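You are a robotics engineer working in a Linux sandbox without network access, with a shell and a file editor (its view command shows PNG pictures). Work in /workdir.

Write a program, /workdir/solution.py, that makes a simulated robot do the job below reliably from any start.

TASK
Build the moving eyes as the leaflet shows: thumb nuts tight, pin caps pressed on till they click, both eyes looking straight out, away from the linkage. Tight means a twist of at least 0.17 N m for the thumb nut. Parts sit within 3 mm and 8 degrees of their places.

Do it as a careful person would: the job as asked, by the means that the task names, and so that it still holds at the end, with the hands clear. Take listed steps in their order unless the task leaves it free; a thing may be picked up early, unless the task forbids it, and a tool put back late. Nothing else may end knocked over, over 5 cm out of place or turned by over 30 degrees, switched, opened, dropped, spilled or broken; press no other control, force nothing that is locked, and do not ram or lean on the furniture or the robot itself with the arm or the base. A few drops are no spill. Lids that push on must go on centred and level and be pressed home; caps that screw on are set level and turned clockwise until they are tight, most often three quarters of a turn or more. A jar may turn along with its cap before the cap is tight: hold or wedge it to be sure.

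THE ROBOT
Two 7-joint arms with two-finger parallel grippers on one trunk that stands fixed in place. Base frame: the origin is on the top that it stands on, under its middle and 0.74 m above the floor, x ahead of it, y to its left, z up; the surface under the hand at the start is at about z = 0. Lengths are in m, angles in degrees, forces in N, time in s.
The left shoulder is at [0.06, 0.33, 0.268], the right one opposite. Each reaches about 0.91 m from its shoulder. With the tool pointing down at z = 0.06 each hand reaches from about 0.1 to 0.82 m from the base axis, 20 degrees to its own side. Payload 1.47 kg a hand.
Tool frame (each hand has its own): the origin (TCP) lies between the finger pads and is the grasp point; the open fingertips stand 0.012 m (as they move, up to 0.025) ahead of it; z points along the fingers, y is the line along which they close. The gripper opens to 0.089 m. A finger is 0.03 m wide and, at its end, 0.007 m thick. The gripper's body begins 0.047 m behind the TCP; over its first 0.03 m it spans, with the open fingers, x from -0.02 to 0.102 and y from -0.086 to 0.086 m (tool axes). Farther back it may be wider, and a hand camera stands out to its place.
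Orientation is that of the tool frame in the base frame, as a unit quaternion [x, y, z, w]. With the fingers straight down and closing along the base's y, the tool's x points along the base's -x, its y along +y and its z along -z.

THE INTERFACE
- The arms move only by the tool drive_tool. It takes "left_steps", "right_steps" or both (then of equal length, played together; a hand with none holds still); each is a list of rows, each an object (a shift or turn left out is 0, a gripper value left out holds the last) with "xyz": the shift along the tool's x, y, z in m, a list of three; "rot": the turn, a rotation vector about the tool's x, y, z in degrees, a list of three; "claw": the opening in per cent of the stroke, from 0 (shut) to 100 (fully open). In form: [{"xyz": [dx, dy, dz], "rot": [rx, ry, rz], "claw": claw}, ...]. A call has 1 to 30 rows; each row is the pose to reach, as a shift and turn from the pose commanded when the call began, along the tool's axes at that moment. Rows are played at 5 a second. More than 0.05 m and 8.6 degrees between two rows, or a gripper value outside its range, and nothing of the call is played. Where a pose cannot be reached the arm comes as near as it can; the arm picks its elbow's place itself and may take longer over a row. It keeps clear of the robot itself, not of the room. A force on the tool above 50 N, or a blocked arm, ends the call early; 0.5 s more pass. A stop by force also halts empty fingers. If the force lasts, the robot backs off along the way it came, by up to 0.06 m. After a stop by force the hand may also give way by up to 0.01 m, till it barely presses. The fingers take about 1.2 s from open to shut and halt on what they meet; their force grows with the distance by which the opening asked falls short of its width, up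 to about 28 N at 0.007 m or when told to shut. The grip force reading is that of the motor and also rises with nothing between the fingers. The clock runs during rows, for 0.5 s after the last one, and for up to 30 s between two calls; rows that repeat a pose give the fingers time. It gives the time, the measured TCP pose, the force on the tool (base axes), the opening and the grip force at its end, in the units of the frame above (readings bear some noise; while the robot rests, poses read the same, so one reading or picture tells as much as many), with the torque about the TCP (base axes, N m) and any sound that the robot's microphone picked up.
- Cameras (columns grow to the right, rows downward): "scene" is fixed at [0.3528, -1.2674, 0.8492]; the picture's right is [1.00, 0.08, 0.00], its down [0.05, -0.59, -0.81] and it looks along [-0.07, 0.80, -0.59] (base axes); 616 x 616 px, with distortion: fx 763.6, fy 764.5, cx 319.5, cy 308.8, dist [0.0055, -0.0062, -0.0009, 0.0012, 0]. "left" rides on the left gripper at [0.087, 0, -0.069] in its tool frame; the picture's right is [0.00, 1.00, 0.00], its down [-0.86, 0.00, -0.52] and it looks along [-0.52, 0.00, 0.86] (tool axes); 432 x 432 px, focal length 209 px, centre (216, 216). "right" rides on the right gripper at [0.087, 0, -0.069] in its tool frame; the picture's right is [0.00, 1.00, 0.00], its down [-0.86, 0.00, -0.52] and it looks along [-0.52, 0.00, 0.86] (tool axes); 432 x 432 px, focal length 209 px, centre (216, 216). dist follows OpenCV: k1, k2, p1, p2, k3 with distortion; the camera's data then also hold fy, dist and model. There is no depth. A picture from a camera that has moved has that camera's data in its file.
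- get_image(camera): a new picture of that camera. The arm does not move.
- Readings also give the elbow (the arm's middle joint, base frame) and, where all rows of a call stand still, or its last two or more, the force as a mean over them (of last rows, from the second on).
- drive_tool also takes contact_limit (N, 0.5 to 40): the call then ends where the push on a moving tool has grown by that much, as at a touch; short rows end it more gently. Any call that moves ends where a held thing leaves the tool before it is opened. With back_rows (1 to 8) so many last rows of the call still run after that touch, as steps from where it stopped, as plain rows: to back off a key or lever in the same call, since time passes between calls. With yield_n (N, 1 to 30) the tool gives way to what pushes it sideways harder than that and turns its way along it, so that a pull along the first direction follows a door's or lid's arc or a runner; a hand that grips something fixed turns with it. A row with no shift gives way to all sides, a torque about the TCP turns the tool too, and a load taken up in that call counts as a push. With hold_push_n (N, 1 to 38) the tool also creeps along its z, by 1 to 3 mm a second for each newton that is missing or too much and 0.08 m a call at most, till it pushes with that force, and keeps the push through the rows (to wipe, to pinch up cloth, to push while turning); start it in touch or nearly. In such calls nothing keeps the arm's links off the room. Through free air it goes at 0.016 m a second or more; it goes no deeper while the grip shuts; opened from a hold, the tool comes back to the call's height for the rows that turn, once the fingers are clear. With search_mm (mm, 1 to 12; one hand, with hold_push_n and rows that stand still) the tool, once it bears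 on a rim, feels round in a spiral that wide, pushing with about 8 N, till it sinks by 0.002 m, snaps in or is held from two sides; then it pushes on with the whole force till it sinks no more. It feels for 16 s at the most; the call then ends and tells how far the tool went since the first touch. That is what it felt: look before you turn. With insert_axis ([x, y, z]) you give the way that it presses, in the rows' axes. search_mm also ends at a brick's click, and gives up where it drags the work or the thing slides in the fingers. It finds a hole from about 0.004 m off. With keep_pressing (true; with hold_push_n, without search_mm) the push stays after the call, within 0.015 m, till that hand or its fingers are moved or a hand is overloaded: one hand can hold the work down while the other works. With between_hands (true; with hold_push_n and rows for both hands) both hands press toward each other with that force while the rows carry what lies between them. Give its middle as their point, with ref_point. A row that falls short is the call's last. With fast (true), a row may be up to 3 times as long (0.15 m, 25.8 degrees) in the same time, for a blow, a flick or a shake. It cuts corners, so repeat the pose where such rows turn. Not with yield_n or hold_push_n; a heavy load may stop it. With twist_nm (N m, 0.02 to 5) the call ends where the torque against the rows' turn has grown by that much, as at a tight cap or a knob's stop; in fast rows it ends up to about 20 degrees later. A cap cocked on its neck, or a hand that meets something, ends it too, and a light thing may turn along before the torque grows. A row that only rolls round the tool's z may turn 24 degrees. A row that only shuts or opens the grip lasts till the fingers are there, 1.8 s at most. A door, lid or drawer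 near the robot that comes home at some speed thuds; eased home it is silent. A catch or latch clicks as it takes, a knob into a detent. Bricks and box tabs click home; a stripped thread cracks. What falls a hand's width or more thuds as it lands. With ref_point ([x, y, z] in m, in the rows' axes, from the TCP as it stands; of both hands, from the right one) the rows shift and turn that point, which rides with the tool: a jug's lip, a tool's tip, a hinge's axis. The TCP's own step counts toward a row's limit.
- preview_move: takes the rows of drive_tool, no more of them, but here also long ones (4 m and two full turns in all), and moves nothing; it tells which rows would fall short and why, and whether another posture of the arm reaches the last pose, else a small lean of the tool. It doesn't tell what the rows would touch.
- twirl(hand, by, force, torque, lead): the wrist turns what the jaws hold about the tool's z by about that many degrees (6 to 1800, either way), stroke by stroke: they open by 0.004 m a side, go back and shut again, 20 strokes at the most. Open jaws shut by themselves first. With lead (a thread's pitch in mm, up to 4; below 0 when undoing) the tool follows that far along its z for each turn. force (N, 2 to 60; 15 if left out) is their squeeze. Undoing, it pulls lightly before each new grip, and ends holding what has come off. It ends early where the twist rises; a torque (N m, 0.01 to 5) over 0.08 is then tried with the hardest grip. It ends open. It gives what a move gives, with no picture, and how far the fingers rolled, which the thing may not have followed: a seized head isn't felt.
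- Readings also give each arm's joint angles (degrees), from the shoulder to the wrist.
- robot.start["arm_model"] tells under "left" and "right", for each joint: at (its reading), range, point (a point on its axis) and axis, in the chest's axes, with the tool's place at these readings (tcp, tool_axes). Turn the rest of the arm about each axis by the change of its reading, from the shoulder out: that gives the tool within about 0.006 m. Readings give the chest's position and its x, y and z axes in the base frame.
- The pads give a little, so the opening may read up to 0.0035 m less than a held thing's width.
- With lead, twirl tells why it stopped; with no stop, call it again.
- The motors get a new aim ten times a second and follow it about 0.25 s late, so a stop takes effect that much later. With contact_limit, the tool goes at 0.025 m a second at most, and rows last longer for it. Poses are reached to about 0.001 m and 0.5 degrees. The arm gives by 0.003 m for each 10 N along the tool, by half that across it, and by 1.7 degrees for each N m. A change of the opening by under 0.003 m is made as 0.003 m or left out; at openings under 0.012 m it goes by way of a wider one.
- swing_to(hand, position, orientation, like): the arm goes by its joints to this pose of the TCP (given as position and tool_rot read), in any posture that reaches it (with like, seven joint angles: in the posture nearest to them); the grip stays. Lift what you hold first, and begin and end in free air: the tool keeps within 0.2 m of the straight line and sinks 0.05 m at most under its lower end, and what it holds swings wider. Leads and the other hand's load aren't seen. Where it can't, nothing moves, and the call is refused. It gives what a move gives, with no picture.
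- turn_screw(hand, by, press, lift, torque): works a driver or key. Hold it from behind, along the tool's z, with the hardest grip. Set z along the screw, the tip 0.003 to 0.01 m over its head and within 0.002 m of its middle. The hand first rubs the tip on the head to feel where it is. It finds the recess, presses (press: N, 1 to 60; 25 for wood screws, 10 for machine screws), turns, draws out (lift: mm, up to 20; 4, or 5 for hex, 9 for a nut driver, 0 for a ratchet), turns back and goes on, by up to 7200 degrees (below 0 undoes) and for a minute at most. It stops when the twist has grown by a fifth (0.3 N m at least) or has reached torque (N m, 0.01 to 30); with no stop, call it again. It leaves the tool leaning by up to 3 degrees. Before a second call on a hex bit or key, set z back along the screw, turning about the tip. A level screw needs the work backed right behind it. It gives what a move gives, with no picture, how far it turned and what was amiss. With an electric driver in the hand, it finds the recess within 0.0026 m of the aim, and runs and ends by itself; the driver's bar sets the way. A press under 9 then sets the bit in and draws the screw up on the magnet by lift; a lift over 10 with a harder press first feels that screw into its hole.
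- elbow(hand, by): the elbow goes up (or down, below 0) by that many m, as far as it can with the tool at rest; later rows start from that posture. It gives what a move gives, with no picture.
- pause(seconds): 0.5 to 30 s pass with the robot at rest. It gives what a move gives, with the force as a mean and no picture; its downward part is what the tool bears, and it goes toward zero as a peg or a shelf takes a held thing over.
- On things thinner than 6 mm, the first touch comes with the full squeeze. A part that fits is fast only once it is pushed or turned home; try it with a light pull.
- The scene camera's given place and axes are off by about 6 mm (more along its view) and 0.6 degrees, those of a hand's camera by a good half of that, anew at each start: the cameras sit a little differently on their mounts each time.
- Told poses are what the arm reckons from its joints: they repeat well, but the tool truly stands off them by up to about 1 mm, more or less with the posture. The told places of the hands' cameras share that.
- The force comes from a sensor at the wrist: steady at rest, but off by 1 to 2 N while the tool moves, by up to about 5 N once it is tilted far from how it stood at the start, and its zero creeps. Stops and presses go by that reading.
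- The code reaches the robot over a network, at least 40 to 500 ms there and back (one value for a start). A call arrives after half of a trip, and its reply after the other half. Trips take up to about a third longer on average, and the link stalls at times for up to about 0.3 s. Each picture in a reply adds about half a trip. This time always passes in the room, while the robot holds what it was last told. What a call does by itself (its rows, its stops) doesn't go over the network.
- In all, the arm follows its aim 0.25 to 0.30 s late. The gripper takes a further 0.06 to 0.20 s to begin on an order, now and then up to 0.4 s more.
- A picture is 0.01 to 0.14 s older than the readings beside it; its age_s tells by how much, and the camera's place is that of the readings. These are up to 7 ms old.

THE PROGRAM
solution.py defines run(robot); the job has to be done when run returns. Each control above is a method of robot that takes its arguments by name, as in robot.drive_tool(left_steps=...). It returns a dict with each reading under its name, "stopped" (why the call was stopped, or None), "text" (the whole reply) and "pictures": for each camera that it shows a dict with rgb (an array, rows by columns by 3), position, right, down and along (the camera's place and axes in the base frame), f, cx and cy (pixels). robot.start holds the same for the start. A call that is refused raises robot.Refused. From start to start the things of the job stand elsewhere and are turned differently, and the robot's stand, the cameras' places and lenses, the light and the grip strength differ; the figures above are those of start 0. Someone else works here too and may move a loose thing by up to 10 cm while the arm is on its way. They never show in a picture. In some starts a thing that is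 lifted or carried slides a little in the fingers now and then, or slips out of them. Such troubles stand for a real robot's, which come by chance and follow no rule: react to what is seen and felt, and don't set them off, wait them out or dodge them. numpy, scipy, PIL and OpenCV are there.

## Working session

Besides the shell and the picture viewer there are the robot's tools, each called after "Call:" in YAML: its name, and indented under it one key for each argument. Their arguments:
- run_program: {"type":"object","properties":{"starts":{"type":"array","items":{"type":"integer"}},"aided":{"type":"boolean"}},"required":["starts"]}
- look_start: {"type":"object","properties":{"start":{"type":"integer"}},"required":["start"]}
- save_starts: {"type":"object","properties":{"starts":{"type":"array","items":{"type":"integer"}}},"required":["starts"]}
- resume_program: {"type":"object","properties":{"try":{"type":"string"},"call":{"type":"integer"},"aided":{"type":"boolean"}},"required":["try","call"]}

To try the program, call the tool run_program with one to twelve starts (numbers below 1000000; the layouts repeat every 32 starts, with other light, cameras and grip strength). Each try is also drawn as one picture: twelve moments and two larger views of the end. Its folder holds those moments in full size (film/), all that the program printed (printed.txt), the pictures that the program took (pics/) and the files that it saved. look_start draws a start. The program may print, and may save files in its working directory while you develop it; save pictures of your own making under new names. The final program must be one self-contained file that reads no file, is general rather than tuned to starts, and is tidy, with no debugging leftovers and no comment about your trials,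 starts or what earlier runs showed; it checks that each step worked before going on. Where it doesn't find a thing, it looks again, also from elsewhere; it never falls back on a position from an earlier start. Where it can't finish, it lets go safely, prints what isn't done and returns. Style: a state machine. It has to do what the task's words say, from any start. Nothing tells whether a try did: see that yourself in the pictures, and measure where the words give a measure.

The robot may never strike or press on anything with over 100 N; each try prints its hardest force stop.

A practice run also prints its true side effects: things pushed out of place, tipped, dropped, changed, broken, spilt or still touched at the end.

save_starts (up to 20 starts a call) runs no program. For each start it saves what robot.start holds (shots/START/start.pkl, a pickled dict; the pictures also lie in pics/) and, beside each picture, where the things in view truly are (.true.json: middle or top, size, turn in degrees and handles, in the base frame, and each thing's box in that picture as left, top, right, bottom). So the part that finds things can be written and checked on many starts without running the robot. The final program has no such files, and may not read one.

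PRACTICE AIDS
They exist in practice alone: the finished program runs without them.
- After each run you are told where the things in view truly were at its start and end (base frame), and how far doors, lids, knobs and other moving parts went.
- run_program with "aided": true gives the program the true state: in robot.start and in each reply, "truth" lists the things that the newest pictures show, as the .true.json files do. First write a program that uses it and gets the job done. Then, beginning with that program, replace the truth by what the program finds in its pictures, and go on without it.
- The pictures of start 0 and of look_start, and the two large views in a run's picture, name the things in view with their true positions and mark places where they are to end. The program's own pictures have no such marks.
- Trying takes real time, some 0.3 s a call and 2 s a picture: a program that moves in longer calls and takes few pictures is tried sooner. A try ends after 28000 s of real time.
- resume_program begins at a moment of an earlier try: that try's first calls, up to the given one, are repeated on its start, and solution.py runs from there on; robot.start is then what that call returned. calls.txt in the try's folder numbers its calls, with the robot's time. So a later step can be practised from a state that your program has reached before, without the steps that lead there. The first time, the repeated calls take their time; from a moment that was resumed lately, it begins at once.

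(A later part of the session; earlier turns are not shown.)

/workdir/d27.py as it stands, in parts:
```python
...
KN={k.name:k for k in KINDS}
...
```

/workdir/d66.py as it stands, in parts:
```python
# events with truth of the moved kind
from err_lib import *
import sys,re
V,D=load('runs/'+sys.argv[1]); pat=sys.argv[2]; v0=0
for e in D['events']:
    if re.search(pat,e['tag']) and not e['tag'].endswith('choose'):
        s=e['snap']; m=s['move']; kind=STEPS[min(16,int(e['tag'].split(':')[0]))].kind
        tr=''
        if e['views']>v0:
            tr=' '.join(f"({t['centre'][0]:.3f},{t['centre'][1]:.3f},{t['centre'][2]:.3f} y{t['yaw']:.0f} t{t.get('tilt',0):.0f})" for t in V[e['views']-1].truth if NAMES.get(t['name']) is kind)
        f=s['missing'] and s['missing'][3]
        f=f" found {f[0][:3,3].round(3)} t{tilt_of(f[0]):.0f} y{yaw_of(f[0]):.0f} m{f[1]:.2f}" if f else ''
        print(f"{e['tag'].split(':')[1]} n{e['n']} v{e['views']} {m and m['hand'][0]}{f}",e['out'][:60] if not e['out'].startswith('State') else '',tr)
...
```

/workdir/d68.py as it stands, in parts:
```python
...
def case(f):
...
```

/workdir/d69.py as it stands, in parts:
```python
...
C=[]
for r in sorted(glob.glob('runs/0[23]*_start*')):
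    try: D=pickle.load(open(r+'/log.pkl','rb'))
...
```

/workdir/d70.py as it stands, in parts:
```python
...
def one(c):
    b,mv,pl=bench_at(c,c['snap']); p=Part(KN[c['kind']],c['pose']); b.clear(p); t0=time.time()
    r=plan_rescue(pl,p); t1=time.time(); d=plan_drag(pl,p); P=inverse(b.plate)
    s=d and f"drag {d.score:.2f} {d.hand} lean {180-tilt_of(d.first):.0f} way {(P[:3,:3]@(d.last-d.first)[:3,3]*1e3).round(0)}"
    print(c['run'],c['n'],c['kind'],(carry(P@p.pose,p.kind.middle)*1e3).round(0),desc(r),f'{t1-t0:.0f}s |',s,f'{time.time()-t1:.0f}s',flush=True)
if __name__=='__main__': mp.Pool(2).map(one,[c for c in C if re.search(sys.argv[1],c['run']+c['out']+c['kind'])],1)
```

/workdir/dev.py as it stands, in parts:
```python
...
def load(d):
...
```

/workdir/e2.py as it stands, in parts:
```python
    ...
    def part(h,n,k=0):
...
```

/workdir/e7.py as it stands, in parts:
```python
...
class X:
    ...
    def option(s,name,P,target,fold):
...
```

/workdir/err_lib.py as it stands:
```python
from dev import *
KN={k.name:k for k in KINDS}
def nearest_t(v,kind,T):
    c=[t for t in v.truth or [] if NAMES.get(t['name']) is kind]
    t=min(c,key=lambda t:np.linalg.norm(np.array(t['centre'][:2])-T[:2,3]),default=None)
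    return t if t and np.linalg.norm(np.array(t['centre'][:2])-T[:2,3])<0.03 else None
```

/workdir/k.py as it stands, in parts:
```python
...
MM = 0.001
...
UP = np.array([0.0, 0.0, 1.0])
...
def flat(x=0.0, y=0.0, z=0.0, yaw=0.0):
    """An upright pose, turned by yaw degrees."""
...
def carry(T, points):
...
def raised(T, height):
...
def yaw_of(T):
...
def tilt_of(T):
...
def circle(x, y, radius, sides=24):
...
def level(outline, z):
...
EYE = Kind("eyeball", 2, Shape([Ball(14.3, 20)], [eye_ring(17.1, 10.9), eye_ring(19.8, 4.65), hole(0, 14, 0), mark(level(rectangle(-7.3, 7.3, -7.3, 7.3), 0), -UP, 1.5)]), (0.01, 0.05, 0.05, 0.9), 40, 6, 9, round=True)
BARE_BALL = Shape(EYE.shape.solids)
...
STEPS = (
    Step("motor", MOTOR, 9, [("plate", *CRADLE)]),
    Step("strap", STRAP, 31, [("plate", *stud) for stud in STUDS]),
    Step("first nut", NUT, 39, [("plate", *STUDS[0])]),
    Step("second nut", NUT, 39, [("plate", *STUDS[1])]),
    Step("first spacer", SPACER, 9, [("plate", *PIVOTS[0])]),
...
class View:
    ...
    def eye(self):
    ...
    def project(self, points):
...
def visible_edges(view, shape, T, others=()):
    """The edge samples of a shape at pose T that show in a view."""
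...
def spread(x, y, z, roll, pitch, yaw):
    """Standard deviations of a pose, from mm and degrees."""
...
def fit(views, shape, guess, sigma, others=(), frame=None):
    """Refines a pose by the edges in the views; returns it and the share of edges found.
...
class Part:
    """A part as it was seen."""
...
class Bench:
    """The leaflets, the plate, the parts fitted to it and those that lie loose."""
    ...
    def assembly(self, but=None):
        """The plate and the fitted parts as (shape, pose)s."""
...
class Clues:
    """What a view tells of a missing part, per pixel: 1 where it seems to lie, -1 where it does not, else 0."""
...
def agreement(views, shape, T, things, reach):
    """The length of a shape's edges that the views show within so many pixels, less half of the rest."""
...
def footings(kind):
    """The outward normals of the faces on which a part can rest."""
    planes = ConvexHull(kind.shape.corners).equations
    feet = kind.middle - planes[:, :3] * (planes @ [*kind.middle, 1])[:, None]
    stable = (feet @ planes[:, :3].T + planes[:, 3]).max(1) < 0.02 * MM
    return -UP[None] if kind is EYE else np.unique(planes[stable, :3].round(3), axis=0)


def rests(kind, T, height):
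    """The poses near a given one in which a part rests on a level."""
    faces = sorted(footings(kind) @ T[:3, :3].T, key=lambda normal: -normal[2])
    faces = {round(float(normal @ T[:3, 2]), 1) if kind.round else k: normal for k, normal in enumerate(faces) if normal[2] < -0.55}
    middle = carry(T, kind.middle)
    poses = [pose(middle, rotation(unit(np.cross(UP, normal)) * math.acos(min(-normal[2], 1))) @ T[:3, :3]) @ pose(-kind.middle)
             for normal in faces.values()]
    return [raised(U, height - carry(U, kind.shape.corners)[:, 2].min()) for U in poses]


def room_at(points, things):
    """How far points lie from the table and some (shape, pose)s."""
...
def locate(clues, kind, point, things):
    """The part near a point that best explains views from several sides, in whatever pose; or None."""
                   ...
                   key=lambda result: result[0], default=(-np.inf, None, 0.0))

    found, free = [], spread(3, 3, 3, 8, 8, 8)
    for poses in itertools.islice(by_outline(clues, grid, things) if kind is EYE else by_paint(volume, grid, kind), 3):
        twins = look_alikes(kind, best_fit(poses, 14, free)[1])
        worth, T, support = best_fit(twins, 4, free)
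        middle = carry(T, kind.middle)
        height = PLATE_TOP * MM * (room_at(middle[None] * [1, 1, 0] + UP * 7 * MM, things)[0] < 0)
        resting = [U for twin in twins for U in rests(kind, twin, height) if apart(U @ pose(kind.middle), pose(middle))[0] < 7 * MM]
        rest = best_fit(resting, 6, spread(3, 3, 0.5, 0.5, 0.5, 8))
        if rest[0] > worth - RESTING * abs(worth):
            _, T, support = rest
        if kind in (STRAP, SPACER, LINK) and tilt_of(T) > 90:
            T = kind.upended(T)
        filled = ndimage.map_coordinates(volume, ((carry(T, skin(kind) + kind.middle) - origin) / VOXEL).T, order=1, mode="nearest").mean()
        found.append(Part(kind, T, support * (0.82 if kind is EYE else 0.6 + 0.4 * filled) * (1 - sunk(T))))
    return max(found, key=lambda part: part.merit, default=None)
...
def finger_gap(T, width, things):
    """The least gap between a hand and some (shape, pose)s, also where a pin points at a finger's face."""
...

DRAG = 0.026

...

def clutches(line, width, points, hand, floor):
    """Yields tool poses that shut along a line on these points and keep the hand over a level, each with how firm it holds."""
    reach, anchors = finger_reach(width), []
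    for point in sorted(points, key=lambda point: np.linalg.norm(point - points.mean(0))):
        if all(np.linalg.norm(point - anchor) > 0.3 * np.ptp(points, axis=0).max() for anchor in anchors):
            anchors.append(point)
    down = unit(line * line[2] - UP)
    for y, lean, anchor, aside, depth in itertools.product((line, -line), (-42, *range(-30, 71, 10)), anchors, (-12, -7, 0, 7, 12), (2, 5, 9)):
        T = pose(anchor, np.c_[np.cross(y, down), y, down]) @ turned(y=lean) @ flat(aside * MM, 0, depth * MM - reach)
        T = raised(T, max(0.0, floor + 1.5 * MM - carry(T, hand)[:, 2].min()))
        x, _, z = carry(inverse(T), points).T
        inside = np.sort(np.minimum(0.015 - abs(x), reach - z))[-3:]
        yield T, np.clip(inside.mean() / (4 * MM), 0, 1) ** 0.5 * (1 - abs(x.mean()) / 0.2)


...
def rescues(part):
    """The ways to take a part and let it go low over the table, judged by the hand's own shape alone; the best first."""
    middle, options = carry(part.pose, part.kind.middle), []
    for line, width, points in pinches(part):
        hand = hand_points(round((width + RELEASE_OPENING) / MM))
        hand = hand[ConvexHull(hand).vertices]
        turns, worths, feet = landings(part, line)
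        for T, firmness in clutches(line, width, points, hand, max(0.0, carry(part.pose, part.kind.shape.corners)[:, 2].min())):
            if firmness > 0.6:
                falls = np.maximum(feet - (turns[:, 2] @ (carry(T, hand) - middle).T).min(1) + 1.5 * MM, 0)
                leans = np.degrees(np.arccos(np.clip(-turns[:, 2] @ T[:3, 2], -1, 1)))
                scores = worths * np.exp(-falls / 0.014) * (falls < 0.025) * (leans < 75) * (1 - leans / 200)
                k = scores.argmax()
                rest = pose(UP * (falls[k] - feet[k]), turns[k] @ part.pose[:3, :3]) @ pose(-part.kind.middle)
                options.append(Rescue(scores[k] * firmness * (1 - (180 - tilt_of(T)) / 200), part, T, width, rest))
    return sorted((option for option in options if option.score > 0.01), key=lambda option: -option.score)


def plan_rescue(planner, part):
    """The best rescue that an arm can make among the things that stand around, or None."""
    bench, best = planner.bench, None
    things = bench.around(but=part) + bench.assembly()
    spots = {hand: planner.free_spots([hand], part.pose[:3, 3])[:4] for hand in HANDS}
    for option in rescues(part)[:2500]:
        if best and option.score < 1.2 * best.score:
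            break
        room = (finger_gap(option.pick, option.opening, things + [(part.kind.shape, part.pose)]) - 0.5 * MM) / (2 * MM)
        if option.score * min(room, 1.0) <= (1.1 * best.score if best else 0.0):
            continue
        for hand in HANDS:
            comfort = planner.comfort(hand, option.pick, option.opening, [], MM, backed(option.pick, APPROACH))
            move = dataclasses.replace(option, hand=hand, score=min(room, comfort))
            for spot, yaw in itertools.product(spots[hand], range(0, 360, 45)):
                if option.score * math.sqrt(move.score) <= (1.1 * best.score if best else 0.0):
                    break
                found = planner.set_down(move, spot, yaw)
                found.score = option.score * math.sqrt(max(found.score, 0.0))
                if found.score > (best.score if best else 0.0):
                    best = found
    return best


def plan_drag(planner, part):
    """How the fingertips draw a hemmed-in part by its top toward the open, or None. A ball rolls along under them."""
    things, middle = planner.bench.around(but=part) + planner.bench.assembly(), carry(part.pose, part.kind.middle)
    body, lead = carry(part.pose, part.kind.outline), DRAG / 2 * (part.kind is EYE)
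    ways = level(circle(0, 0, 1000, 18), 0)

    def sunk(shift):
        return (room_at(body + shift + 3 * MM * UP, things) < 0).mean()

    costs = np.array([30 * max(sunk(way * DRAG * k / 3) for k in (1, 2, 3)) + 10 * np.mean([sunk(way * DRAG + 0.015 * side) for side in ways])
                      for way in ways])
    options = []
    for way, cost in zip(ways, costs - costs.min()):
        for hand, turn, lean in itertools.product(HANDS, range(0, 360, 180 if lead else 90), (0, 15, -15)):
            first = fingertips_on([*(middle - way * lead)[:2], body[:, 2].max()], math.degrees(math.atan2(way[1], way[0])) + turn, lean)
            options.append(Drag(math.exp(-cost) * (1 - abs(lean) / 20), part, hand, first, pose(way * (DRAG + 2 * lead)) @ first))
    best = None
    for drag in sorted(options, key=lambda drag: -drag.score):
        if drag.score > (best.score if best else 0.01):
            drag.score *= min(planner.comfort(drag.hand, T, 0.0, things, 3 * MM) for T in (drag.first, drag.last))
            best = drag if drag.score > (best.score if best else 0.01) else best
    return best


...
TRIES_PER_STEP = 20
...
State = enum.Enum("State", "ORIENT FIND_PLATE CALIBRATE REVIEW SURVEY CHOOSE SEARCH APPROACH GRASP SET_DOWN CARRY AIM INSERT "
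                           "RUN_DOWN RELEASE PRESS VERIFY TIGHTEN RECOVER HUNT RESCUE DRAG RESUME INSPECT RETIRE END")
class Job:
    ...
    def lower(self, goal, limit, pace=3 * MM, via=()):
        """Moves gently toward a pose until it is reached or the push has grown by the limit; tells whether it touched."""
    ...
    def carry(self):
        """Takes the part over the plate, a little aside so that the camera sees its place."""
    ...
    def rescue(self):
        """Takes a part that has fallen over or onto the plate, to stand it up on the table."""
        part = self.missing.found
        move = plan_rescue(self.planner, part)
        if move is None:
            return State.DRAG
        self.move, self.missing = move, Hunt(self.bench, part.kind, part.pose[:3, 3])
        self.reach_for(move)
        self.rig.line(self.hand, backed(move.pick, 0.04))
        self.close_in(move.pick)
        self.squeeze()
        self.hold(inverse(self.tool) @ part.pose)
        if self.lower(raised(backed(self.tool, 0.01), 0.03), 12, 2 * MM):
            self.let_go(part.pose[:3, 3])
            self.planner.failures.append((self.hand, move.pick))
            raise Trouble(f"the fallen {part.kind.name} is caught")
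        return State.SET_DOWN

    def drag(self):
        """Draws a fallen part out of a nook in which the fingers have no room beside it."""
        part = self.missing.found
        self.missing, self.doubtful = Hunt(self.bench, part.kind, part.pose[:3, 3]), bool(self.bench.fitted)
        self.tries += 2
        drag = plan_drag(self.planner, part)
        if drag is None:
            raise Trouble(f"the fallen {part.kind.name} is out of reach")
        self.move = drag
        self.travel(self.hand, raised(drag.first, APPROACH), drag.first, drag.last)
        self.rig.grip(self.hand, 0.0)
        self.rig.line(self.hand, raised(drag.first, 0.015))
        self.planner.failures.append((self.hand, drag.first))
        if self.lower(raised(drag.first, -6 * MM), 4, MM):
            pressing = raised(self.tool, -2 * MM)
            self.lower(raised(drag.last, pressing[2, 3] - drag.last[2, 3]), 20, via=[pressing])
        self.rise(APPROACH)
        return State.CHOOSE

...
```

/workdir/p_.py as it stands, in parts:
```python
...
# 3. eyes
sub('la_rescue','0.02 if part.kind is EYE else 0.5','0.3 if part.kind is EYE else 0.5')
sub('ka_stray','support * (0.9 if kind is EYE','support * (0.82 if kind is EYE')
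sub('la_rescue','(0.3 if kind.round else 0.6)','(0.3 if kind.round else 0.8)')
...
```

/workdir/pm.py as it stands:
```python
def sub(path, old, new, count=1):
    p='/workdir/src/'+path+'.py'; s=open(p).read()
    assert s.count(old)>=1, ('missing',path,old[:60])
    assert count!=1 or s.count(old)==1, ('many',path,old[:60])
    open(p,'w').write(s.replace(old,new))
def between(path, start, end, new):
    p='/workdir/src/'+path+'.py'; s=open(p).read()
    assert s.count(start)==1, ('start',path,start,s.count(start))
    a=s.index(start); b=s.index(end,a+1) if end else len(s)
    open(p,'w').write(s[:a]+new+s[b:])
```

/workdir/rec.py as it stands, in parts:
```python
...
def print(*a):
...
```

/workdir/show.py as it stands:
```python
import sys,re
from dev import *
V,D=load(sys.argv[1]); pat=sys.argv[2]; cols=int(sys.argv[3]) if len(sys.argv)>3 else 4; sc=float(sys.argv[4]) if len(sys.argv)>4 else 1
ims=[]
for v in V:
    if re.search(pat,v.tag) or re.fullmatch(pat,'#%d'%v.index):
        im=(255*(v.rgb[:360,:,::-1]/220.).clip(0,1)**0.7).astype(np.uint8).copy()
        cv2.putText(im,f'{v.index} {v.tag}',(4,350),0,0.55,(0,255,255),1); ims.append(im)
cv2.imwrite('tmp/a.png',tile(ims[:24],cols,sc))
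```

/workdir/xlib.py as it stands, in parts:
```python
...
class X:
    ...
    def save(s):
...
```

Call:
resume_program:
  try: "runs/035_start33"
  call: 1264
  aided: true

```text
start 33: the program ran to its end; ended at 4288 s after 849 calls; force stops 0; side effects: none; picture: runs/040_start33/film.png
truly, at the start (base frame, m): eye drive plate middle [0.35, -0.144, 0.024], turned -45.0 degrees; blue eye lever middle [0.133, -0.177, 0.013], turned 81.0 degrees; eyeball middle [0.241, -0.237, 0.017], turned 172.0 degrees; white spacer middle [0.295, 0.107, 0.009], turned -140.0 degrees; blue eye lever middle [0.111, -0.074, 0.013], turned 62.0 degrees; eyeball middle [0.258, 0.037, 0.017], turned 115.0 degrees; gear motor middle [0.568, -0.303, 0.017], turned 22.0 degrees; motor strap middle [0.609, -0.2, 0.004], turned -41.0 degrees; orange crank wheel middle [0.242, -0.358, 0.014], turned 56.0 degrees; red tie bar middle [0.14, 0.075, 0.012], turned -125.0 degrees; green link middle [0.458, -0.056, 0.004], turned -81.0 degrees; thumb nut middle [0.481, -0.239, 0.007], turned -3.0 degrees; thumb nut middle [0.499, -0.348, 0.007], turned -10.0 degrees; pin cap middle [0.357, 0.067, 0.007], turned -130.0 degrees; pin cap middle [0.167, 0.209, 0.007], turned -164.0 degrees; pin cap middle [0.704, -0.135, 0.007], turned -4.0 degrees
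truly, at the end (base frame, m): eye drive plate middle [0.35, -0.144, 0.024], turned -45.0 degrees; white spacer middle [0.258, -0.133, 0.018], turned 89.0 degrees; blue eye lever middle [0.275, -0.117, 0.04], turned 45.0 degrees; eyeball middle [0.182, -0.029, 0.017], turned -124.0 degrees; white spacer middle [0.315, -0.19, 0.018], turned -152.0 degrees; blue eye lever middle [0.332, -0.174, 0.04], turned 44.0 degrees; eyeball middle [0.198, 0.114, 0.02], turned -138.0 degrees; gear motor middle [0.421, -0.161, 0.025], turned -45.0 degrees; motor strap middle [0.438, -0.177, 0.035], turned -135.0 degrees; orange crank wheel middle [0.404, -0.144, 0.047], turned -45.0 degrees; red tie bar middle [0.319, -0.129, 0.049], turned 135.0 degrees; green link middle [0.357, -0.141, 0.049], turned -17.0 degrees; thumb nut middle [0.459, -0.156, 0.045], turned 167.0 degrees; thumb nut middle [0.416, -0.199, 0.045], turned 11.0 degrees; pin cap middle [0.348, -0.158, 0.052], turned -177.0 degrees; pin cap middle [0.319, -0.13, 0.06], turned 126.0 degrees
second eye, set_down: the eyeball is no longer in the hand
second eye, set_down: the right hand has no way to [0.294 0.233 0.108]
second eye, set_down: the part slipped out of the left hand
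second eye, rescue: the eyeball is no longer in the hand
The first eye is no longer seen in its place.
first eye, approach: the eyeball does not stand upright
Giving up: too many tries have failed.
Not done: first eye, second eye.
real 1877s robot 4288s calls 849 pics 137
```

```bash
cd /workdir; python3 d66.py 040_start33 '^1[567]:' | cut -c1-170 | head -40
```

```text
hunt n13 v3 None found [ 0.297 -0.151  0.041] t142 y-122 m0.61  (0.290,-0.144,0.027 y155 t144) (0.259,-0.134,0.054 y-45 t0)
rescue n13 v3 None found [ 0.297 -0.151  0.041] t142 y-122 m0.61  
drag n20 v3 l  
hunt n33 v6 l found [ 0.298 -0.15   0.04 ] t140 y-121 m0.58  (0.291,-0.144,0.027 y154 t143) (0.259,-0.134,0.054 y-45 t0)
rescue n33 v6 l found [ 0.298 -0.15   0.04 ] t140 y-121 m0.58  
drag n46 v6 r  
hunt n59 v9 r found [ 0.302 -0.149  0.042] t141 y-128 m0.53  (0.294,-0.143,0.027 y146 t144) (0.258,-0.133,0.054 y-44 t0)
rescue n59 v9 r found [ 0.302 -0.149  0.042] t141 y-128 m0.53  
drag n71 v9 l  
hunt n83 v12 l found [ 0.287 -0.164  0.039] t130 y84 m0.53  (0.281,-0.153,0.028 y-170 t134) (0.258,-0.133,0.054 y-45 t0)
rescue n96 v12 r  
set_down n106 v13 r  (0.256,0.066,0.017 y54 t0) (0.218,-0.093,0.017 y144 t180)
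hunt n122 v16 r found [0.248 0.055 0.012] t71 y-36 m0.55  (0.256,0.066,0.017 y54 t0) (0.218,-0.093,0.017 y144 t180)
rescue n134 v16 l  
set_down n142 v17 l  (0.158,-0.071,0.020 y-126 t62) (0.218,-0.093,0.017 y144 t180)
hunt n156 v20 l found [ 0.218 -0.093  0.034] t178 y-126 m0.63  (0.158,-0.071,0.020 y-126 t62) (0.218,-0.093,0.017 y144 t180)
rescue n170 v20 r  
set_down n176 v21 r  (0.158,-0.071,0.020 y-126 t62) (0.219,0.030,0.020 y-177 t102)
hunt n190 v24 r found [0.224 0.015 0.023] t98 y-175 m0.46  (0.158,-0.071,0.020 y-126 t62) (0.219,0.030,0.020 y-177 t102)
hunt n201 v27 r found [0.224 0.015 0.023] t98 y-175 m0.46  (0.158,-0.071,0.020 y-126 t62) (0.219,0.030,0.020 y-177 t102)
hunt n212 v30 r found [0.224 0.015 0.023] t98 y-175 m0.46  (0.158,-0.071,0.020 y-126 t62) (0.219,0.030,0.020 y-177 t102)
hunt n225 v33 r found [0.224 0.015 0.023] t98 y-175 m0.46  (0.158,-0.071,0.020 y-126 t62) (0.219,0.030,0.020 y-177 t102)
hunt n237 v36 r found [0.224 0.015 0.023] t98 y-175 m0.46  (0.158,-0.071,0.020 y-126 t62) (0.219,0.030,0.020 y-177 t102)
rescue n245 v36 r  
set_down n253 v36 r Trouble('the eyeball is no longer in the hand') 
recover n256 v37 r  (0.158,-0.071,0.020 y-126 t62) (0.297,0.207,0.017 y-165 t0)
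hunt n276 v40 r found [0.31  0.21  0.011] t66 y105 m0.56  (0.158,-0.071,0.020 y-126 t62) (0.297,0.207,0.017 y-165 t0)
rescue n283 v40 r  
set_down n292 v41 r  (0.158,-0.071,0.020 y-126 t62) (0.300,0.209,0.020 y-75 t62)
hunt n305 v44 r found [0.304 0.196 0.014] t60 y-165 m0.58  (0.158,-0.071,0.020 y-126 t62) (0.300,0.209,0.020 y-75 t62)
rescue n315 v44 r  
set_down n323 v45 r  (0.158,-0.071,0.020 y-126 t62) (0.302,0.210,0.017 y-165 t0)
hunt n339 v48 r found [0.315 0.214 0.014] t81 y105 m0.53  (0.158,-0.071,0.020 y-126 t62) (0.302,0.210,0.017 y-165 t0)
rescue n348 v48 r  
set_down n358 v48 r NoWay('the right hand has no way to [0.294 0.233 0.108]') 
recover n360 v49 r  (0.158,-0.071,0.020 y-126 t62) (0.291,0.241,0.017 y108 t180)
hunt n377 v52 r found [0.29  0.241 0.034] t178 y-162 m0.58  (0.158,-0.071,0.020 y-126 t62) (0.291,0.241,0.017 y108 t180)
rescue n385 v52 r  
set_down n393 v53 r  (0.158,-0.071,0.020 y-126 t62) (0.316,0.220,0.019 y-120 t120)
hunt n408 v56 r found [0.302 0.224 0.029] t122 y-57 m0.57  (0.158,-0.071,0.020 y-126 t62) (0.316,0.220,0.019 y-120 t120)
```

```bash
cd /workdir && python3 d72.py 040_start33 18 19;python3 d72.py 040_start33 44 45; python3 d72.py 040_start33 69 70; python3 d72.py 040_start33 90 102; python3 d66.py 040_start33 '^1[567]:' | cut -c1-170 | sed -n '41,100p' | grep -v '^hunt.*None\|^rescue.*  $' | awk '!s[$0]++' | head -50; python3 show.py runs/040_start33 '#(9|10|11|12)' 4 0.8
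```

```text
18 drag drive l [-44.7 -35.1  91.1] z [ 0.1 -0.2 -1. ] y [1.  0.3 0. ] F [-0.5 -0.6  1.5] w0 
19 drag drive l [-43.7 -35.   71.9] z [ 0.1 -0.2 -1. ] y [1.  0.3 0. ] F [-0.4 -0.1  4.3] w0 
44 drag drive r [-44.9 -36.   72.4] z [ 0.1 -0.2 -1. ] y [1.  0.3 0. ] F [-0.1  0.8  0.1] w0 stopped in row 22 (right hand)
45 drag drive r [-30.5 -87.2  72.1] z [ 0.1 -0.2 -1. ] y [1.  0.3 0. ] F [ 1.3 -0.6  5. ] w0 
69 drag drive l [-48.6 -27.7  72.3] z [ 0. -0. -1.] y [-0.8 -0.6  0. ] F [-0.7 -0.1  2.2] w0 stopped in row 21 (left hand):
70 drag drive l [-18.2 -70.9  72.9] z [-0.  0. -1.] y [-0.8 -0.6 -0. ] F [-0.8 -0.5  6.4] w0 
90 rescue swing r [-97.4 -73.5 248.1] z [ 0.7  0.1 -0.7] y [0.1 1.  0.3] F [-0.4  0.6  0. ] w48 
92 rescue drive r [-97.4 -71.9 106.6] z [ 0.7  0.2 -0.7] y [0.1 1.  0.3] F [-0.3  0.7 -0.3] w48 
93 rescue drive r [-73.9 -67.5  82. ] z [ 0.7  0.1 -0.7] y [0.1 1.  0.3] F [-0.1  0.6  0.1] w48 
94 rescue drive r [-47.4 -61.1  53.8] z [ 0.7  0.1 -0.7] y [0.1 1.  0.3] F [-0.1  0.8 -0.1] w48 
95 rescue drive r [-47.7 -60.3  54.4] z [ 0.7  0.1 -0.7] y [0.1 1.  0.3] F [-0.3  1.1 -0.1] w38 
96 rescue drive r [-54.6 -61.6  91.7] z [ 0.7  0.1 -0.7] y [0.1 1.  0.3] F [-0.2  0.9 -0.2] w38 
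97 set_down drive r [-54.1 -64.7 131.7] z [ 0.7  0.1 -0.7] y [0.1 1.  0.3] F [-0.   0.7  0.4] w38 
98 set_down swing r [-95.7  26.1 183.7] z [ 0.8 -0.1 -0.6] y [0.6 0.2 0.8] F [-0.3  0.7 -0.4] w38 
99 set_down swing r [-159.9   78.8  176.4] z [ 0.8 -0.3 -0.5] y [ 0.2 -0.7  0.7] F [-0.1  1.  -0.4] w38 
100 set_down swing r [-223.7   84.5  129.7] z [ 0.7 -0.6 -0.4] y [-0.6 -0.8  0.1] F [-0.6  0.6 -0.3] w38 
102 set_down drive r [-223.1   86.    70.8] z [ 0.7 -0.6 -0.4] y [-0.6 -0.8  0.1] F [-0.   0.7 -0.4] w38 
set_down n423 v56 l Trouble('the part slipped out of the left hand') 
recover n425 v57 l  (0.158,-0.071,0.020 y-126 t62) (0.223,0.007,0.018 y-29 t144)
hunt n439 v60 l found [ 0.227 -0.002  0.032] t142 y50 m0.60  (0.158,-0.071,0.020 y-126 t62) (0.223,0.007,0.018 y-29 t144)
rescue n452 v60 r Trouble('the eyeball is no longer in the hand') 
recover n455 v61 r  (0.158,-0.071,0.020 y-126 t62) (0.227,0.027,0.018 y-57 t144)
hunt n467 v64 r found [0.237 0.028 0.032] t140 y122 m0.49  (0.158,-0.071,0.020 y-126 t62) (0.227,0.027,0.018 y-57 t144)
hunt n480 v67 r found [0.237 0.028 0.032] t140 y122 m0.49  (0.158,-0.071,0.020 y-126 t62) (0.227,0.027,0.018 y-57 t144)
hunt n498 v70 r found [0.237 0.028 0.032] t140 y122 m0.49  (0.158,-0.071,0.020 y-126 t62) (0.227,0.027,0.018 y-57 t144)
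set_down n521 v71 r  (0.158,-0.071,0.020 y-126 t62) (0.179,0.071,0.020 y-154 t52)
hunt n534 v74 r found [0.169 0.062 0.015] t66 y-68 m0.47  (0.158,-0.071,0.020 y-126 t62) (0.179,0.071,0.020 y-154 t52)
hunt n547 v77 r found [0.169 0.062 0.015] t66 y-68 m0.47  (0.158,-0.071,0.020 y-126 t62) (0.179,0.071,0.020 y-154 t52)
hunt n559 v80 r found [0.169 0.062 0.015] t66 y-68 m0.47  (0.158,-0.071,0.020 y-126 t62) (0.179,0.071,0.020 y-154 t52)
hunt n573 v83 r found [0.169 0.062 0.015] t66 y-68 m0.47  (0.158,-0.071,0.020 y-126 t62) (0.179,0.071,0.020 y-154 t52)
set_down n591 v84 r  (0.158,-0.071,0.020 y-126 t62) (0.188,0.021,0.018 y142 t144)
hunt n605 v87 r found [0.194 0.013 0.032] t141 y-133 m0.55  (0.158,-0.071,0.020 y-126 t62) (0.188,0.021,0.018 y142 t144)
set_down n623 v88 r  (0.158,-0.071,0.020 y-126 t62) (0.198,0.114,0.020 y-138 t57)
hunt n639 v91 r found [0.197 0.113 0.035] t178 y-11 m0.37  (0.158,-0.071,0.020 y-126 t62) (0.198,0.114,0.020 y-138 t57)
hunt n650 v94 r found [0.197 0.113 0.035] t178 y-11 m0.37  (0.158,-0.071,0.020 y-126 t62) (0.198,0.114,0.020 y-138 t57)
hunt n654 v95 r found [0.197 0.113 0.035] t178 y-11 m0.37  (0.158,-0.071,0.020 y-126 t62) (0.198,0.114,0.020 y-138 t57)
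hunt n666 v98 r found [0.197 0.113 0.035] t178 y-11 m0.37  (0.158,-0.071,0.020 y-126 t62) (0.198,0.114,0.020 y-138 t57)
hunt n670 v99 r found [0.197 0.113 0.035] t178 y-11 m0.37  (0.158,-0.071,0.020 y-126 t62) (0.198,0.114,0.020 y-138 t57)
hunt n674 v100 r found [0.197 0.113 0.035] t178 y-11 m0.37  (0.158,-0.071,0.020 y-126 t62) (0.198,0.114,0.020 y-138 t57)
hunt n678 v101 r found [0.197 0.113 0.035] t178 y-11 m0.37  (0.158,-0.071,0.020 y-126 t62) (0.198,0.114,0.020 y-138 t57)
hunt n678 v101 r  
inspect n689 v104 r  (0.158,-0.071,0.020 y-126 t62) (0.198,0.114,0.020 y-138 t57)
hunt n699 v107 r  (0.158,-0.071,0.020 y-126 t62) (0.198,0.114,0.020 y-138 t57)
hunt n710 v110 r found [ 0.376 -0.079  0.05 ] t30 y-128 m0.34  (0.158,-0.071,0.020 y-126 t62) (0.198,0.114,0.020 y-138 t57)
hunt n730 v113 r found [ 0.376 -0.079  0.05 ] t30 y-128 m0.34  (0.158,-0.071,0.020 y-126 t62) (0.198,0.114,0.020 y-138 t57)
hunt n742 v116 r found [ 0.376 -0.079  0.05 ] t30 y-128 m0.34  (0.158,-0.071,0.020 y-126 t62) (0.198,0.114,0.020 y-138 t57)
hunt n753 v119 r found [ 0.376 -0.079  0.05 ] t30 y-128 m0.34  (0.158,-0.071,0.020 y-126 t62) (0.198,0.114,0.020 y-138 t57)
hunt n765 v122 r found [ 0.376 -0.079  0.05 ] t30 y-128 m0.34  (0.158,-0.071,0.020 y-126 t62) (0.198,0.114,0.020 y-138 t57)
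hunt n778 v125 r found [ 0.376 -0.079  0.05 ] t30 y-128 m0.34  (0.158,-0.071,0.020 y-126 t62) (0.198,0.114,0.020 y-138 t57)
hunt n790 v128 r  (0.158,-0.071,0.020 y-126 t62) (0.198,0.114,0.020 y-138 t57)
inspect n802 v131 r  (0.158,-0.071,0.020 y-126 t62) (0.198,0.114,0.020 y-138 t57)
approach n812 v132 r Trouble('the eyeball does not stand upright') (0.158,-0.071,0.020 y-126 t62) (0.198,0.114,0.020 y-138 t57)
recover n814 v133 r  (0.158,-0.071,0.020 y-126 t62) (0.198,0.114,0.020 y-138 t57)
hunt n826 v136 r found [ 0.15  -0.083  0.015] t68 y144 m0.60  (0.158,-0.071,0.020 y-126 t62) (0.198,0.114,0.020 y-138 t57)
set_down n845 v137 l  (0.182,-0.029,0.017 y-124 t0) (0.198,0.114,0.020 y-138 t57)
retire n849 v137 l  
```

View /workdir/tmp/a.png

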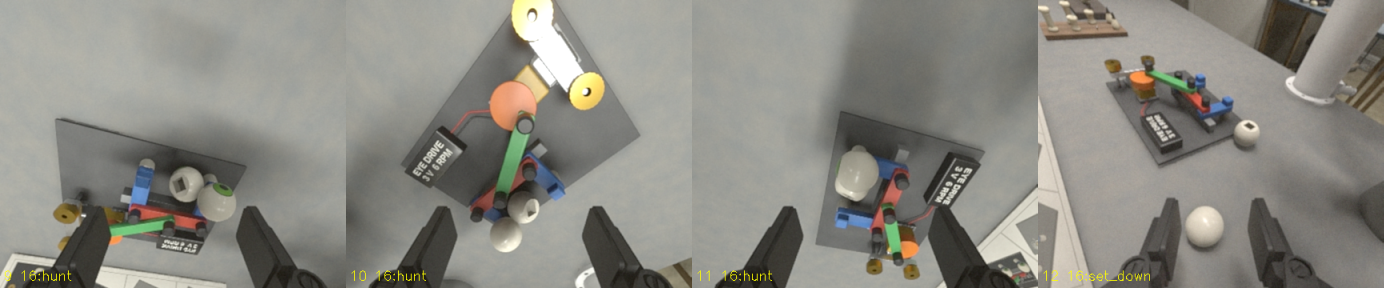

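```bash
cd /workdir && python3 - <<'E'
from pm import *
sub('la_rescue','''        room = (finger_gap(option.pick, option.opening, things + [(part.kind.shape, part.pose)]) - 0.5 * MM) / (2 * MM)
        if option.score * min(room, 1.0) <= (1.1 * best.score if best else 0.0):
            continue
''','''        room = (finger_gap(option.pick, option.opening, things + [(part.kind.shape, part.pose)]) - 0.5 * MM) / (2 * MM)
        if option.score * min(room, 1.0) <= (1.1 * best.score if best else 0.0) or finger_gap(option.pick, option.width - 2 * MM, things) < 0:
            continue
''')
sub('la_rescue','''def plan_rescue(planner, part):''','''def overhung(part, things):
    """Whether lifting a part would take it into something."""
    body = carry(part.pose, part.kind.outline)
    least = np.minimum(room_at(body, things), 0) - 1.5 * MM
    return any((room_at(body + height * UP, things) < least).any() for height in np.arange(5, 41, 5) * MM)


def plan_rescue(planner, part):''')
sub('la_rescue','def clutches(line, width, points, hand, floor):','def clutches(line, width, points, hand, floor, bite):')
sub('la_rescue','each with how firm it holds."""','each with its share of the wanted bite."""')
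sub('la_rescue','inside.mean() / (4 * MM)','inside.mean() / bite')
sub('la_rescue','''    middle, options = carry(part.pose, part.kind.middle), []
''','''    middle, options = carry(part.pose, part.kind.middle), []
    floor, bite = max(0.0, carry(part.pose, part.kind.shape.corners)[:, 2].min()), (9 if part.kind is EYE else 4) * MM
''')
sub('la_rescue','clutches(line, width, points, hand, max(0.0, carry(part.pose, part.kind.shape.corners)[:, 2].min()))','clutches(line, width, points, hand, floor, bite)')
sub('la_rescue','range(0, 360, 180 if lead else 90), (0, 15, -15)):','*(((0, 180), (0,)) if lead else (range(0, 360, 90), (0, 15, -15)))):')
sub('la_rescue','DRAG = 0.026','DRAG = 0.028')
sub('m_job','''        move = plan_rescue(self.planner, part)
        if move is None:
            return State.DRAG
''','''        if self.tries < TRIES_PER_STEP / 2 and overhung(part, self.bench.assembly()) and plan_drag(self.planner, part):
            return State.DRAG
        move = plan_rescue(self.planner, part)
        if move is None:
            return State.DRAG
''')
sub('m_job','if self.lower(raised(drag.first, -6 * MM), 4, MM):','if self.lower(raised(drag.first, -8 * MM), 3, MM):')
sub('ka_stray','''    """The poses near a given one in which a part rests on a level."""
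''','''    """The poses near a given one in which a part rests on a level."""
    if kind is EYE:
        return [flat(*carry(T, kind.middle)[:2], height, yaw_of(T))]
''')
sub('ka_stray','return -UP[None] if kind is EYE else np.unique','return np.unique')
sub('ka_stray','resting = [U for twin in twins for U in rests(kind, twin, height)','resting = [U for twin in ([T] if kind is EYE else twins) for U in rests(kind, twin, height)')
E
sh build.sh; python3 d67.py runs/040_start33 runs/039_start48; python3 d69.py > /dev/null; sed -i "s/glob.glob('runs\/0\[23\]\*_start\*')/glob.glob('runs\/0[2-9]*_start*')/" d69.py; python3 d69.py > /dev/null; sed -i "s/print(c\['run'\],c\['n'\],c\['kind'\],/print(c['run'][1:],c['n'],c['kind'][:5],'OVER'*overhung(p,b.assembly()),/" d70.py; python3 d70.py '(037|040).*eyeball' | cut -c1-190; python3 d68.py v3 eyeball 2>&1 | cut -c1-300; python3 - <<'E'
from d27 import *
C=pickle.load(open('tmp/rescues.pkl','rb'))
for c in C:
    b=Bench.__new__(Bench); s=c['snap']; b.plate=s['plate']; b.fitted={k:Part([x for x in STEPS if x.name==k][0].kind,T) for k,T in s['fitted'].items()}
    if overhung(Part(KN[c['kind']],c['pose']),b.assembly()): print(c['run'][1:],c['n'],c['kind'],c['out'][6:14],end='; ')
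E
```

```text
26
37_start35 33 eyeba  [-30. -58.  29.] None 0s | drag 1.00 left lean 0 way [ -3. -56.   0.] 0s
37_start35 12 eyeba  [-29. -54.  30.] None 1s | drag 0.89 left lean 0 way [ -3. -56.  -0.] 0s
37_start35 88 eyeba  [-229.   83.   16.] score 0.18 right w40 lean 40->38 tilt->102 fall -0.0 com [-1.869  0.    17.306] 1s | drag 1.00 right lean 0 way [38. 41.  0.] 0s
37_start35 52 eyeba OVER [-48. -75.  27.] score 0.11 right w40 lean 10->42 tilt->90 fall 3.1 com [ 9.146  0.    17.037] 1s | drag 0.04 left lean 0 way [-50. -25.  -0.] 1s
37_start35 112 eyeba  [-231.   70.   20.] score 0.43 right w40 lean 30->68 tilt->0 fall 0.0 com [-4.099 -0.    14.399] 0s | drag 1.00 right lean 0 way [38. 41. -0.] 0s
40_start33 13 eyeba OVER [-43. -41.  27.] None 1s | drag 0.17 left lean 0 way [ 32. -46.   0.] 0s
40_start33 33 eyeba OVER [-43. -43.  27.] None 1s | None 1s
40_start33 59 eyeba  [-41. -38.  28.] None 1s | drag 0.29 left lean 0 way [ 32. -46.   0.] 0s
40_start33 83 eyeba OVER [-43. -55.  28.] score 0.01 left w40 lean 18->71 tilt->54 fall 13.5 com [ 9.452  0.    20.631] 1s | drag 0.04 left lean 0 way [ -5. -56.  -0.] 1s
40_start33 122 eyeba  [-215.   83.   17.] score 0.61 right w40 lean 20->51 tilt->0 fall 0.0 com [-4.411  0.    14.201] 0s | drag 1.00 left lean 0 way [39. 40.  0.] 0s
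40_start33 237 eyeba  [-216.   31.   20.] score 0.47 right w40 lean 30->68 tilt->0 fall -0.0 com [-4.043 -0.    14.491] 0s | drag 1.00 left lean 0 way [40. 40. -0.] 0s
40_start33 156 eyeba  [-131.  -58.   17.] score 0.20 right w40 lean 30->46 tilt->102 fall 0.0 com [ 1.539  0.    17.547] 1s | drag 1.00 left lean 0 way [-32.  46.   0.] 0s
40_start33 276 eyeba  [-286.  209.   17.] score 0.63 right w40 lean 30->27 tilt->9 fall -0.0 com [ 1.813  0.    12.963] 0s | drag 1.00 right lean 0 way [24. 51.  0.] 0s
40_start33 305 eyeba  [-288.  212.   22.] score 0.66 right w40 lean 20->28 tilt->12 fall 0.0 com [ 1.864  0.    12.891] 0s | drag 1.00 right lean 0 way [-33.  45.  -0.] 1s
40_start33 339 eyeba  [-288.  211.   16.] score 0.46 right w40 lean 20->61 tilt->0 fall -0.0 com [-4.157 -0.    14.562] 0s | drag 1.00 right lean 0 way [-33.  45.  -0.] 1s
40_start33 377 eyeba  [-314.  232.   17.] score 0.18 right w40 lean 30->34 tilt->117 fall 0.0 com [-1.404  0.    17.627] 1s | drag 1.00 right lean 0 way [24. 51. -0.] 0s
40_start33 439 eyeba  [-198.   17.   18.] score 0.14 right w40 lean 42->67 tilt->33 fall 0.9 com [ 4.732  0.    17.694] 0s | drag 1.00 left lean 0 way [40. 40.  0.] 0s
40_start33 408 eyeba  [-281.  233.   19.] score 0.02 left w40 lean 17->72 tilt->54 fall 12.2 com [ 2.395  0.    16.719] 2s | drag 1.00 right lean 0 way [-46.  32.   0.] 1s
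40_start33 498 eyeba  [-209.   33.   19.] score 0.07 right w40 lean 32->67 tilt->48 fall 5.4 com [ 2.676 -0.    20.193] 1s | drag 1.00 left lean 0 way [40. 40. -0.] 0s
40_start33 573 eyeba  [-272.   33.   22.] score 0.65 left w40 lean 30->27 tilt->9 fall 0.1 com [ 1.713 -0.    12.771] 0s | drag 1.00 right lean 0 way [40. 40. -0.] 0s
40_start33 826 eyeba  [-187.  -83.   22.] score 0.58 left w40 lean 40->22 tilt->6 fall 0.0 com [-1.348  0.    12.543] 0s | drag 1.00 left lean 0 way [39. 40. -0.] 0s
40_start33 605 eyeba  [-234.    2.   19.] score 0.11 right w40 lean 30->63 tilt->48 fall 0.0 com [ 2.705  0.    16.119] 1s | drag 1.00 left lean 0 way [40. 40. -0.] 0s
present 48 good 35 good&sure 33 bad&sure 6 time 13.0
028_start20_173   eyeball     z26 t0    -> m0.46 d3.0 t59
028_start20_176   eyeball     z26 t0    -> m0.47 d2.9 t108
035_start36_329   eyeball     z20 t62   -> m0.61 d1.3 t80
040_start33_110   eyeball     z20 t62   -> m0.39 d2.1 t161
040_start33_113   eyeball     z20 t62   -> m0.57 d3.4 t79
040_start33_122   eyeball     z20 t57   -> m0.38 d2.5 t172
040_start33_125   eyeball     z20 t57   -> m0.38 d1.6 t156
040_start33_13    eyeball     z17 t0    -> m0.55 d3.2 t71
040_start33_17    eyeball     z20 t62   -> m0.63 d63.8 t178
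040_start33_21    eyeball     z20 t102  -> m0.46 d1.1 t98
040_start33_24    eyeball     z20 t62   -> m0.49 d2.4 t83
040_start33_37    eyeball     z17 t0    -> m0.56 d2.3 t66
040_start33_61    eyeball     z18 t144  -> m0.49 d1.0 t140
040_start33_71    eyeball     z20 t52   -> m0.47 d3.3 t66
040_start33_88    eyeball     z20 t57   -> m0.37 d2.1 t178
absent [('8_start20_202', 'eyeba', np.float64(0.48)), ('8_start20_214', 'eyeba', np.float64(0.35)), ('5_start33_240', 'eyeba', np.float64(0.39)), ('5_start35_190', 'eyeba', np.float64(0.33)), ('5_start35_193', 'eyeba', np.float64(0.34)), ('5_start35_241', 'eyeba', np.float64(0.41)), ('5_start35_248'
28_start0 938 pin cap e('the f; 28_start0 1500 pin cap e('the f; 28_start20 951 eyeball e('the f; 28_start20 1048 eyeball e('the f; 28_start20 1155 eyeball e('the f; 28_start20 1446 eyeball e('the f; 35_start33 1525 eyeball e('the f; 35_start33 1574 eyeball e('the f; 37_start35 52 eyeball SET_DOWN; 40_start33 13 eyeball DRAG; 40_start33 33 eyeball DRAG; 40_start33 83 eyeball SET_DOWN; 
```

```bash
cd /workdir && cat > d73.py <<'E'
from d68 import *
import k as K
def dbg(name):
    c,b,pl,kind,views,things=case('tmp/loc/'+name+'.pkl'); t=c['truth']
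    p=locate([Clues(v,kind,b.tints[v.hand],things) for v in views],kind,c['point'],things)
    T=p.pose; cen=carry(T,EYE.shape.solids[0].centre)
    print(name,t['centre'],t['yaw'],t['tilt'],'found c',cen,'gaze',T[:3,0],f't{tilt_of(T):.0f} m{p.merit:.2f} agree {agreement(views,kind.shape,T,things,1.5):.0f}')
    for yaw in (yaw_of(T),t['yaw']):
        U,s=fit(views,kind.shape,flat(*cen[:2],0,yaw),spread(3,3,.5,.5,.5,8),things,np.eye(4)); print('   upright',U[:3,3],round(yaw_of(U)),round(s,2),round(agreement(views,kind.shape,U,things,1.5)))
    print('   ball',[ (carry(U,EYE.shape.solids[0].centre),round(s,2)) for U,s in [fit(views,BARE_BALL,flat(*cen[:2],cen[2]-0.0143),spread(3,3,3,.01,.01,.01),things)]])
    ims=[]
    for v in views:
        im=cv2.resize(v.rgb,None,fx=4,fy=4,interpolation=cv2.INTER_CUBIC); raw=im.copy()
        for q in v.project(carry(T,visible_edges(v,kind.shape,T,things)[:,:3])): cv2.circle(im,tuple(int(x) for x in (q+0.5)*4),1,(255,0,0),-1)
        u,w=((v.project(cen[None])[0]+.5)*4).astype(int); im=np.pad(im,((130,130),(130,130),(0,0))); ims.append(im[w:w+260,u:u+260])
    return np.hstack(ims+[np.zeros_like(ims[0])]*(3-len(ims)))
from PIL import Image
R=[dbg(n) for n in sys.argv[1:]]; R+=[np.zeros_like(R[0])]*(len(R)%2)
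Image.fromarray(np.vstack([np.hstack(R[i:i+2]) for i in range(0,len(R),2)])).save('tmp/a.png')
E
python3 d73.py 040_start33_13 040_start33_37 040_start33_110 040_start33_122 040_start33_24 040_start33_71
```

```text
040_start33_13 [0.256, 0.066, 0.017] 54.0 0 found c [0.256 0.066 0.016] gaze [ 0.807 -0.59  -0.024] t71 m0.55 agree 100
   upright [0.257 0.066 0.001] -36 0.68 86
   upright [0.257 0.066 0.001] 55 0.6 64
   ball [(array([0.257, 0.066, 0.016]), np.float64(0.75))]
040_start33_37 [0.297, 0.207, 0.017] -165.0 0 found c [0.297 0.207 0.016] gaze [-0.262  0.965 -0.026] t66 m0.56 agree 98
   upright [0.297 0.207 0.   ] 105 0.57 54
   upright [0.298 0.207 0.   ] -168 0.49 35
   ball [(array([0.297, 0.207, 0.016]), np.float64(0.67))]
040_start33_110 [0.158, -0.071, 0.02] -126.0 62 found c [ 0.158 -0.072  0.021] gaze [-0.803  0.594 -0.043] t161 m0.39 agree 70
   upright [ 0.155 -0.071  0.   ] 143 0.34 1
   upright [ 0.156 -0.074  0.   ] -123 0.32 -2
   ball [(array([ 0.158, -0.072,  0.021]), np.float64(0.75))]
040_start33_122 [0.198, 0.114, 0.02] -138.0 57 found c [0.198 0.113 0.021] gaze [ 0.93  -0.353 -0.107] t172 m0.38 agree 66
   upright [ 0.201  0.114 -0.   ] -20 0.32 -5
   upright [0.2   0.114 0.   ] -138 0.34 2
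   ball [(array([0.198, 0.113, 0.02 ]), np.float64(0.77))]
040_start33_24 [0.158, -0.071, 0.02] -126.0 62 found c [ 0.158 -0.072  0.021] gaze [-0.793  0.607 -0.05 ] t83 m0.49 agree 81
   upright [ 0.156 -0.074  0.   ] 143 0.34 1
   upright [ 0.156 -0.074  0.   ] -126 0.34 2
   ball [(array([ 0.158, -0.072,  0.021]), np.float64(0.71))]
040_start33_71 [0.179, 0.071, 0.02] -154.0 52 found c [0.179 0.07  0.021] gaze [ 0.327 -0.828  0.456] t66 m0.47 agree 85
   upright [0.182 0.071 0.   ] -67 0.28 -14
   upright [0.178 0.068 0.   ] -154 0.29 -10
   ball [(array([0.18 , 0.07 , 0.021]), np.float64(0.75))]
```

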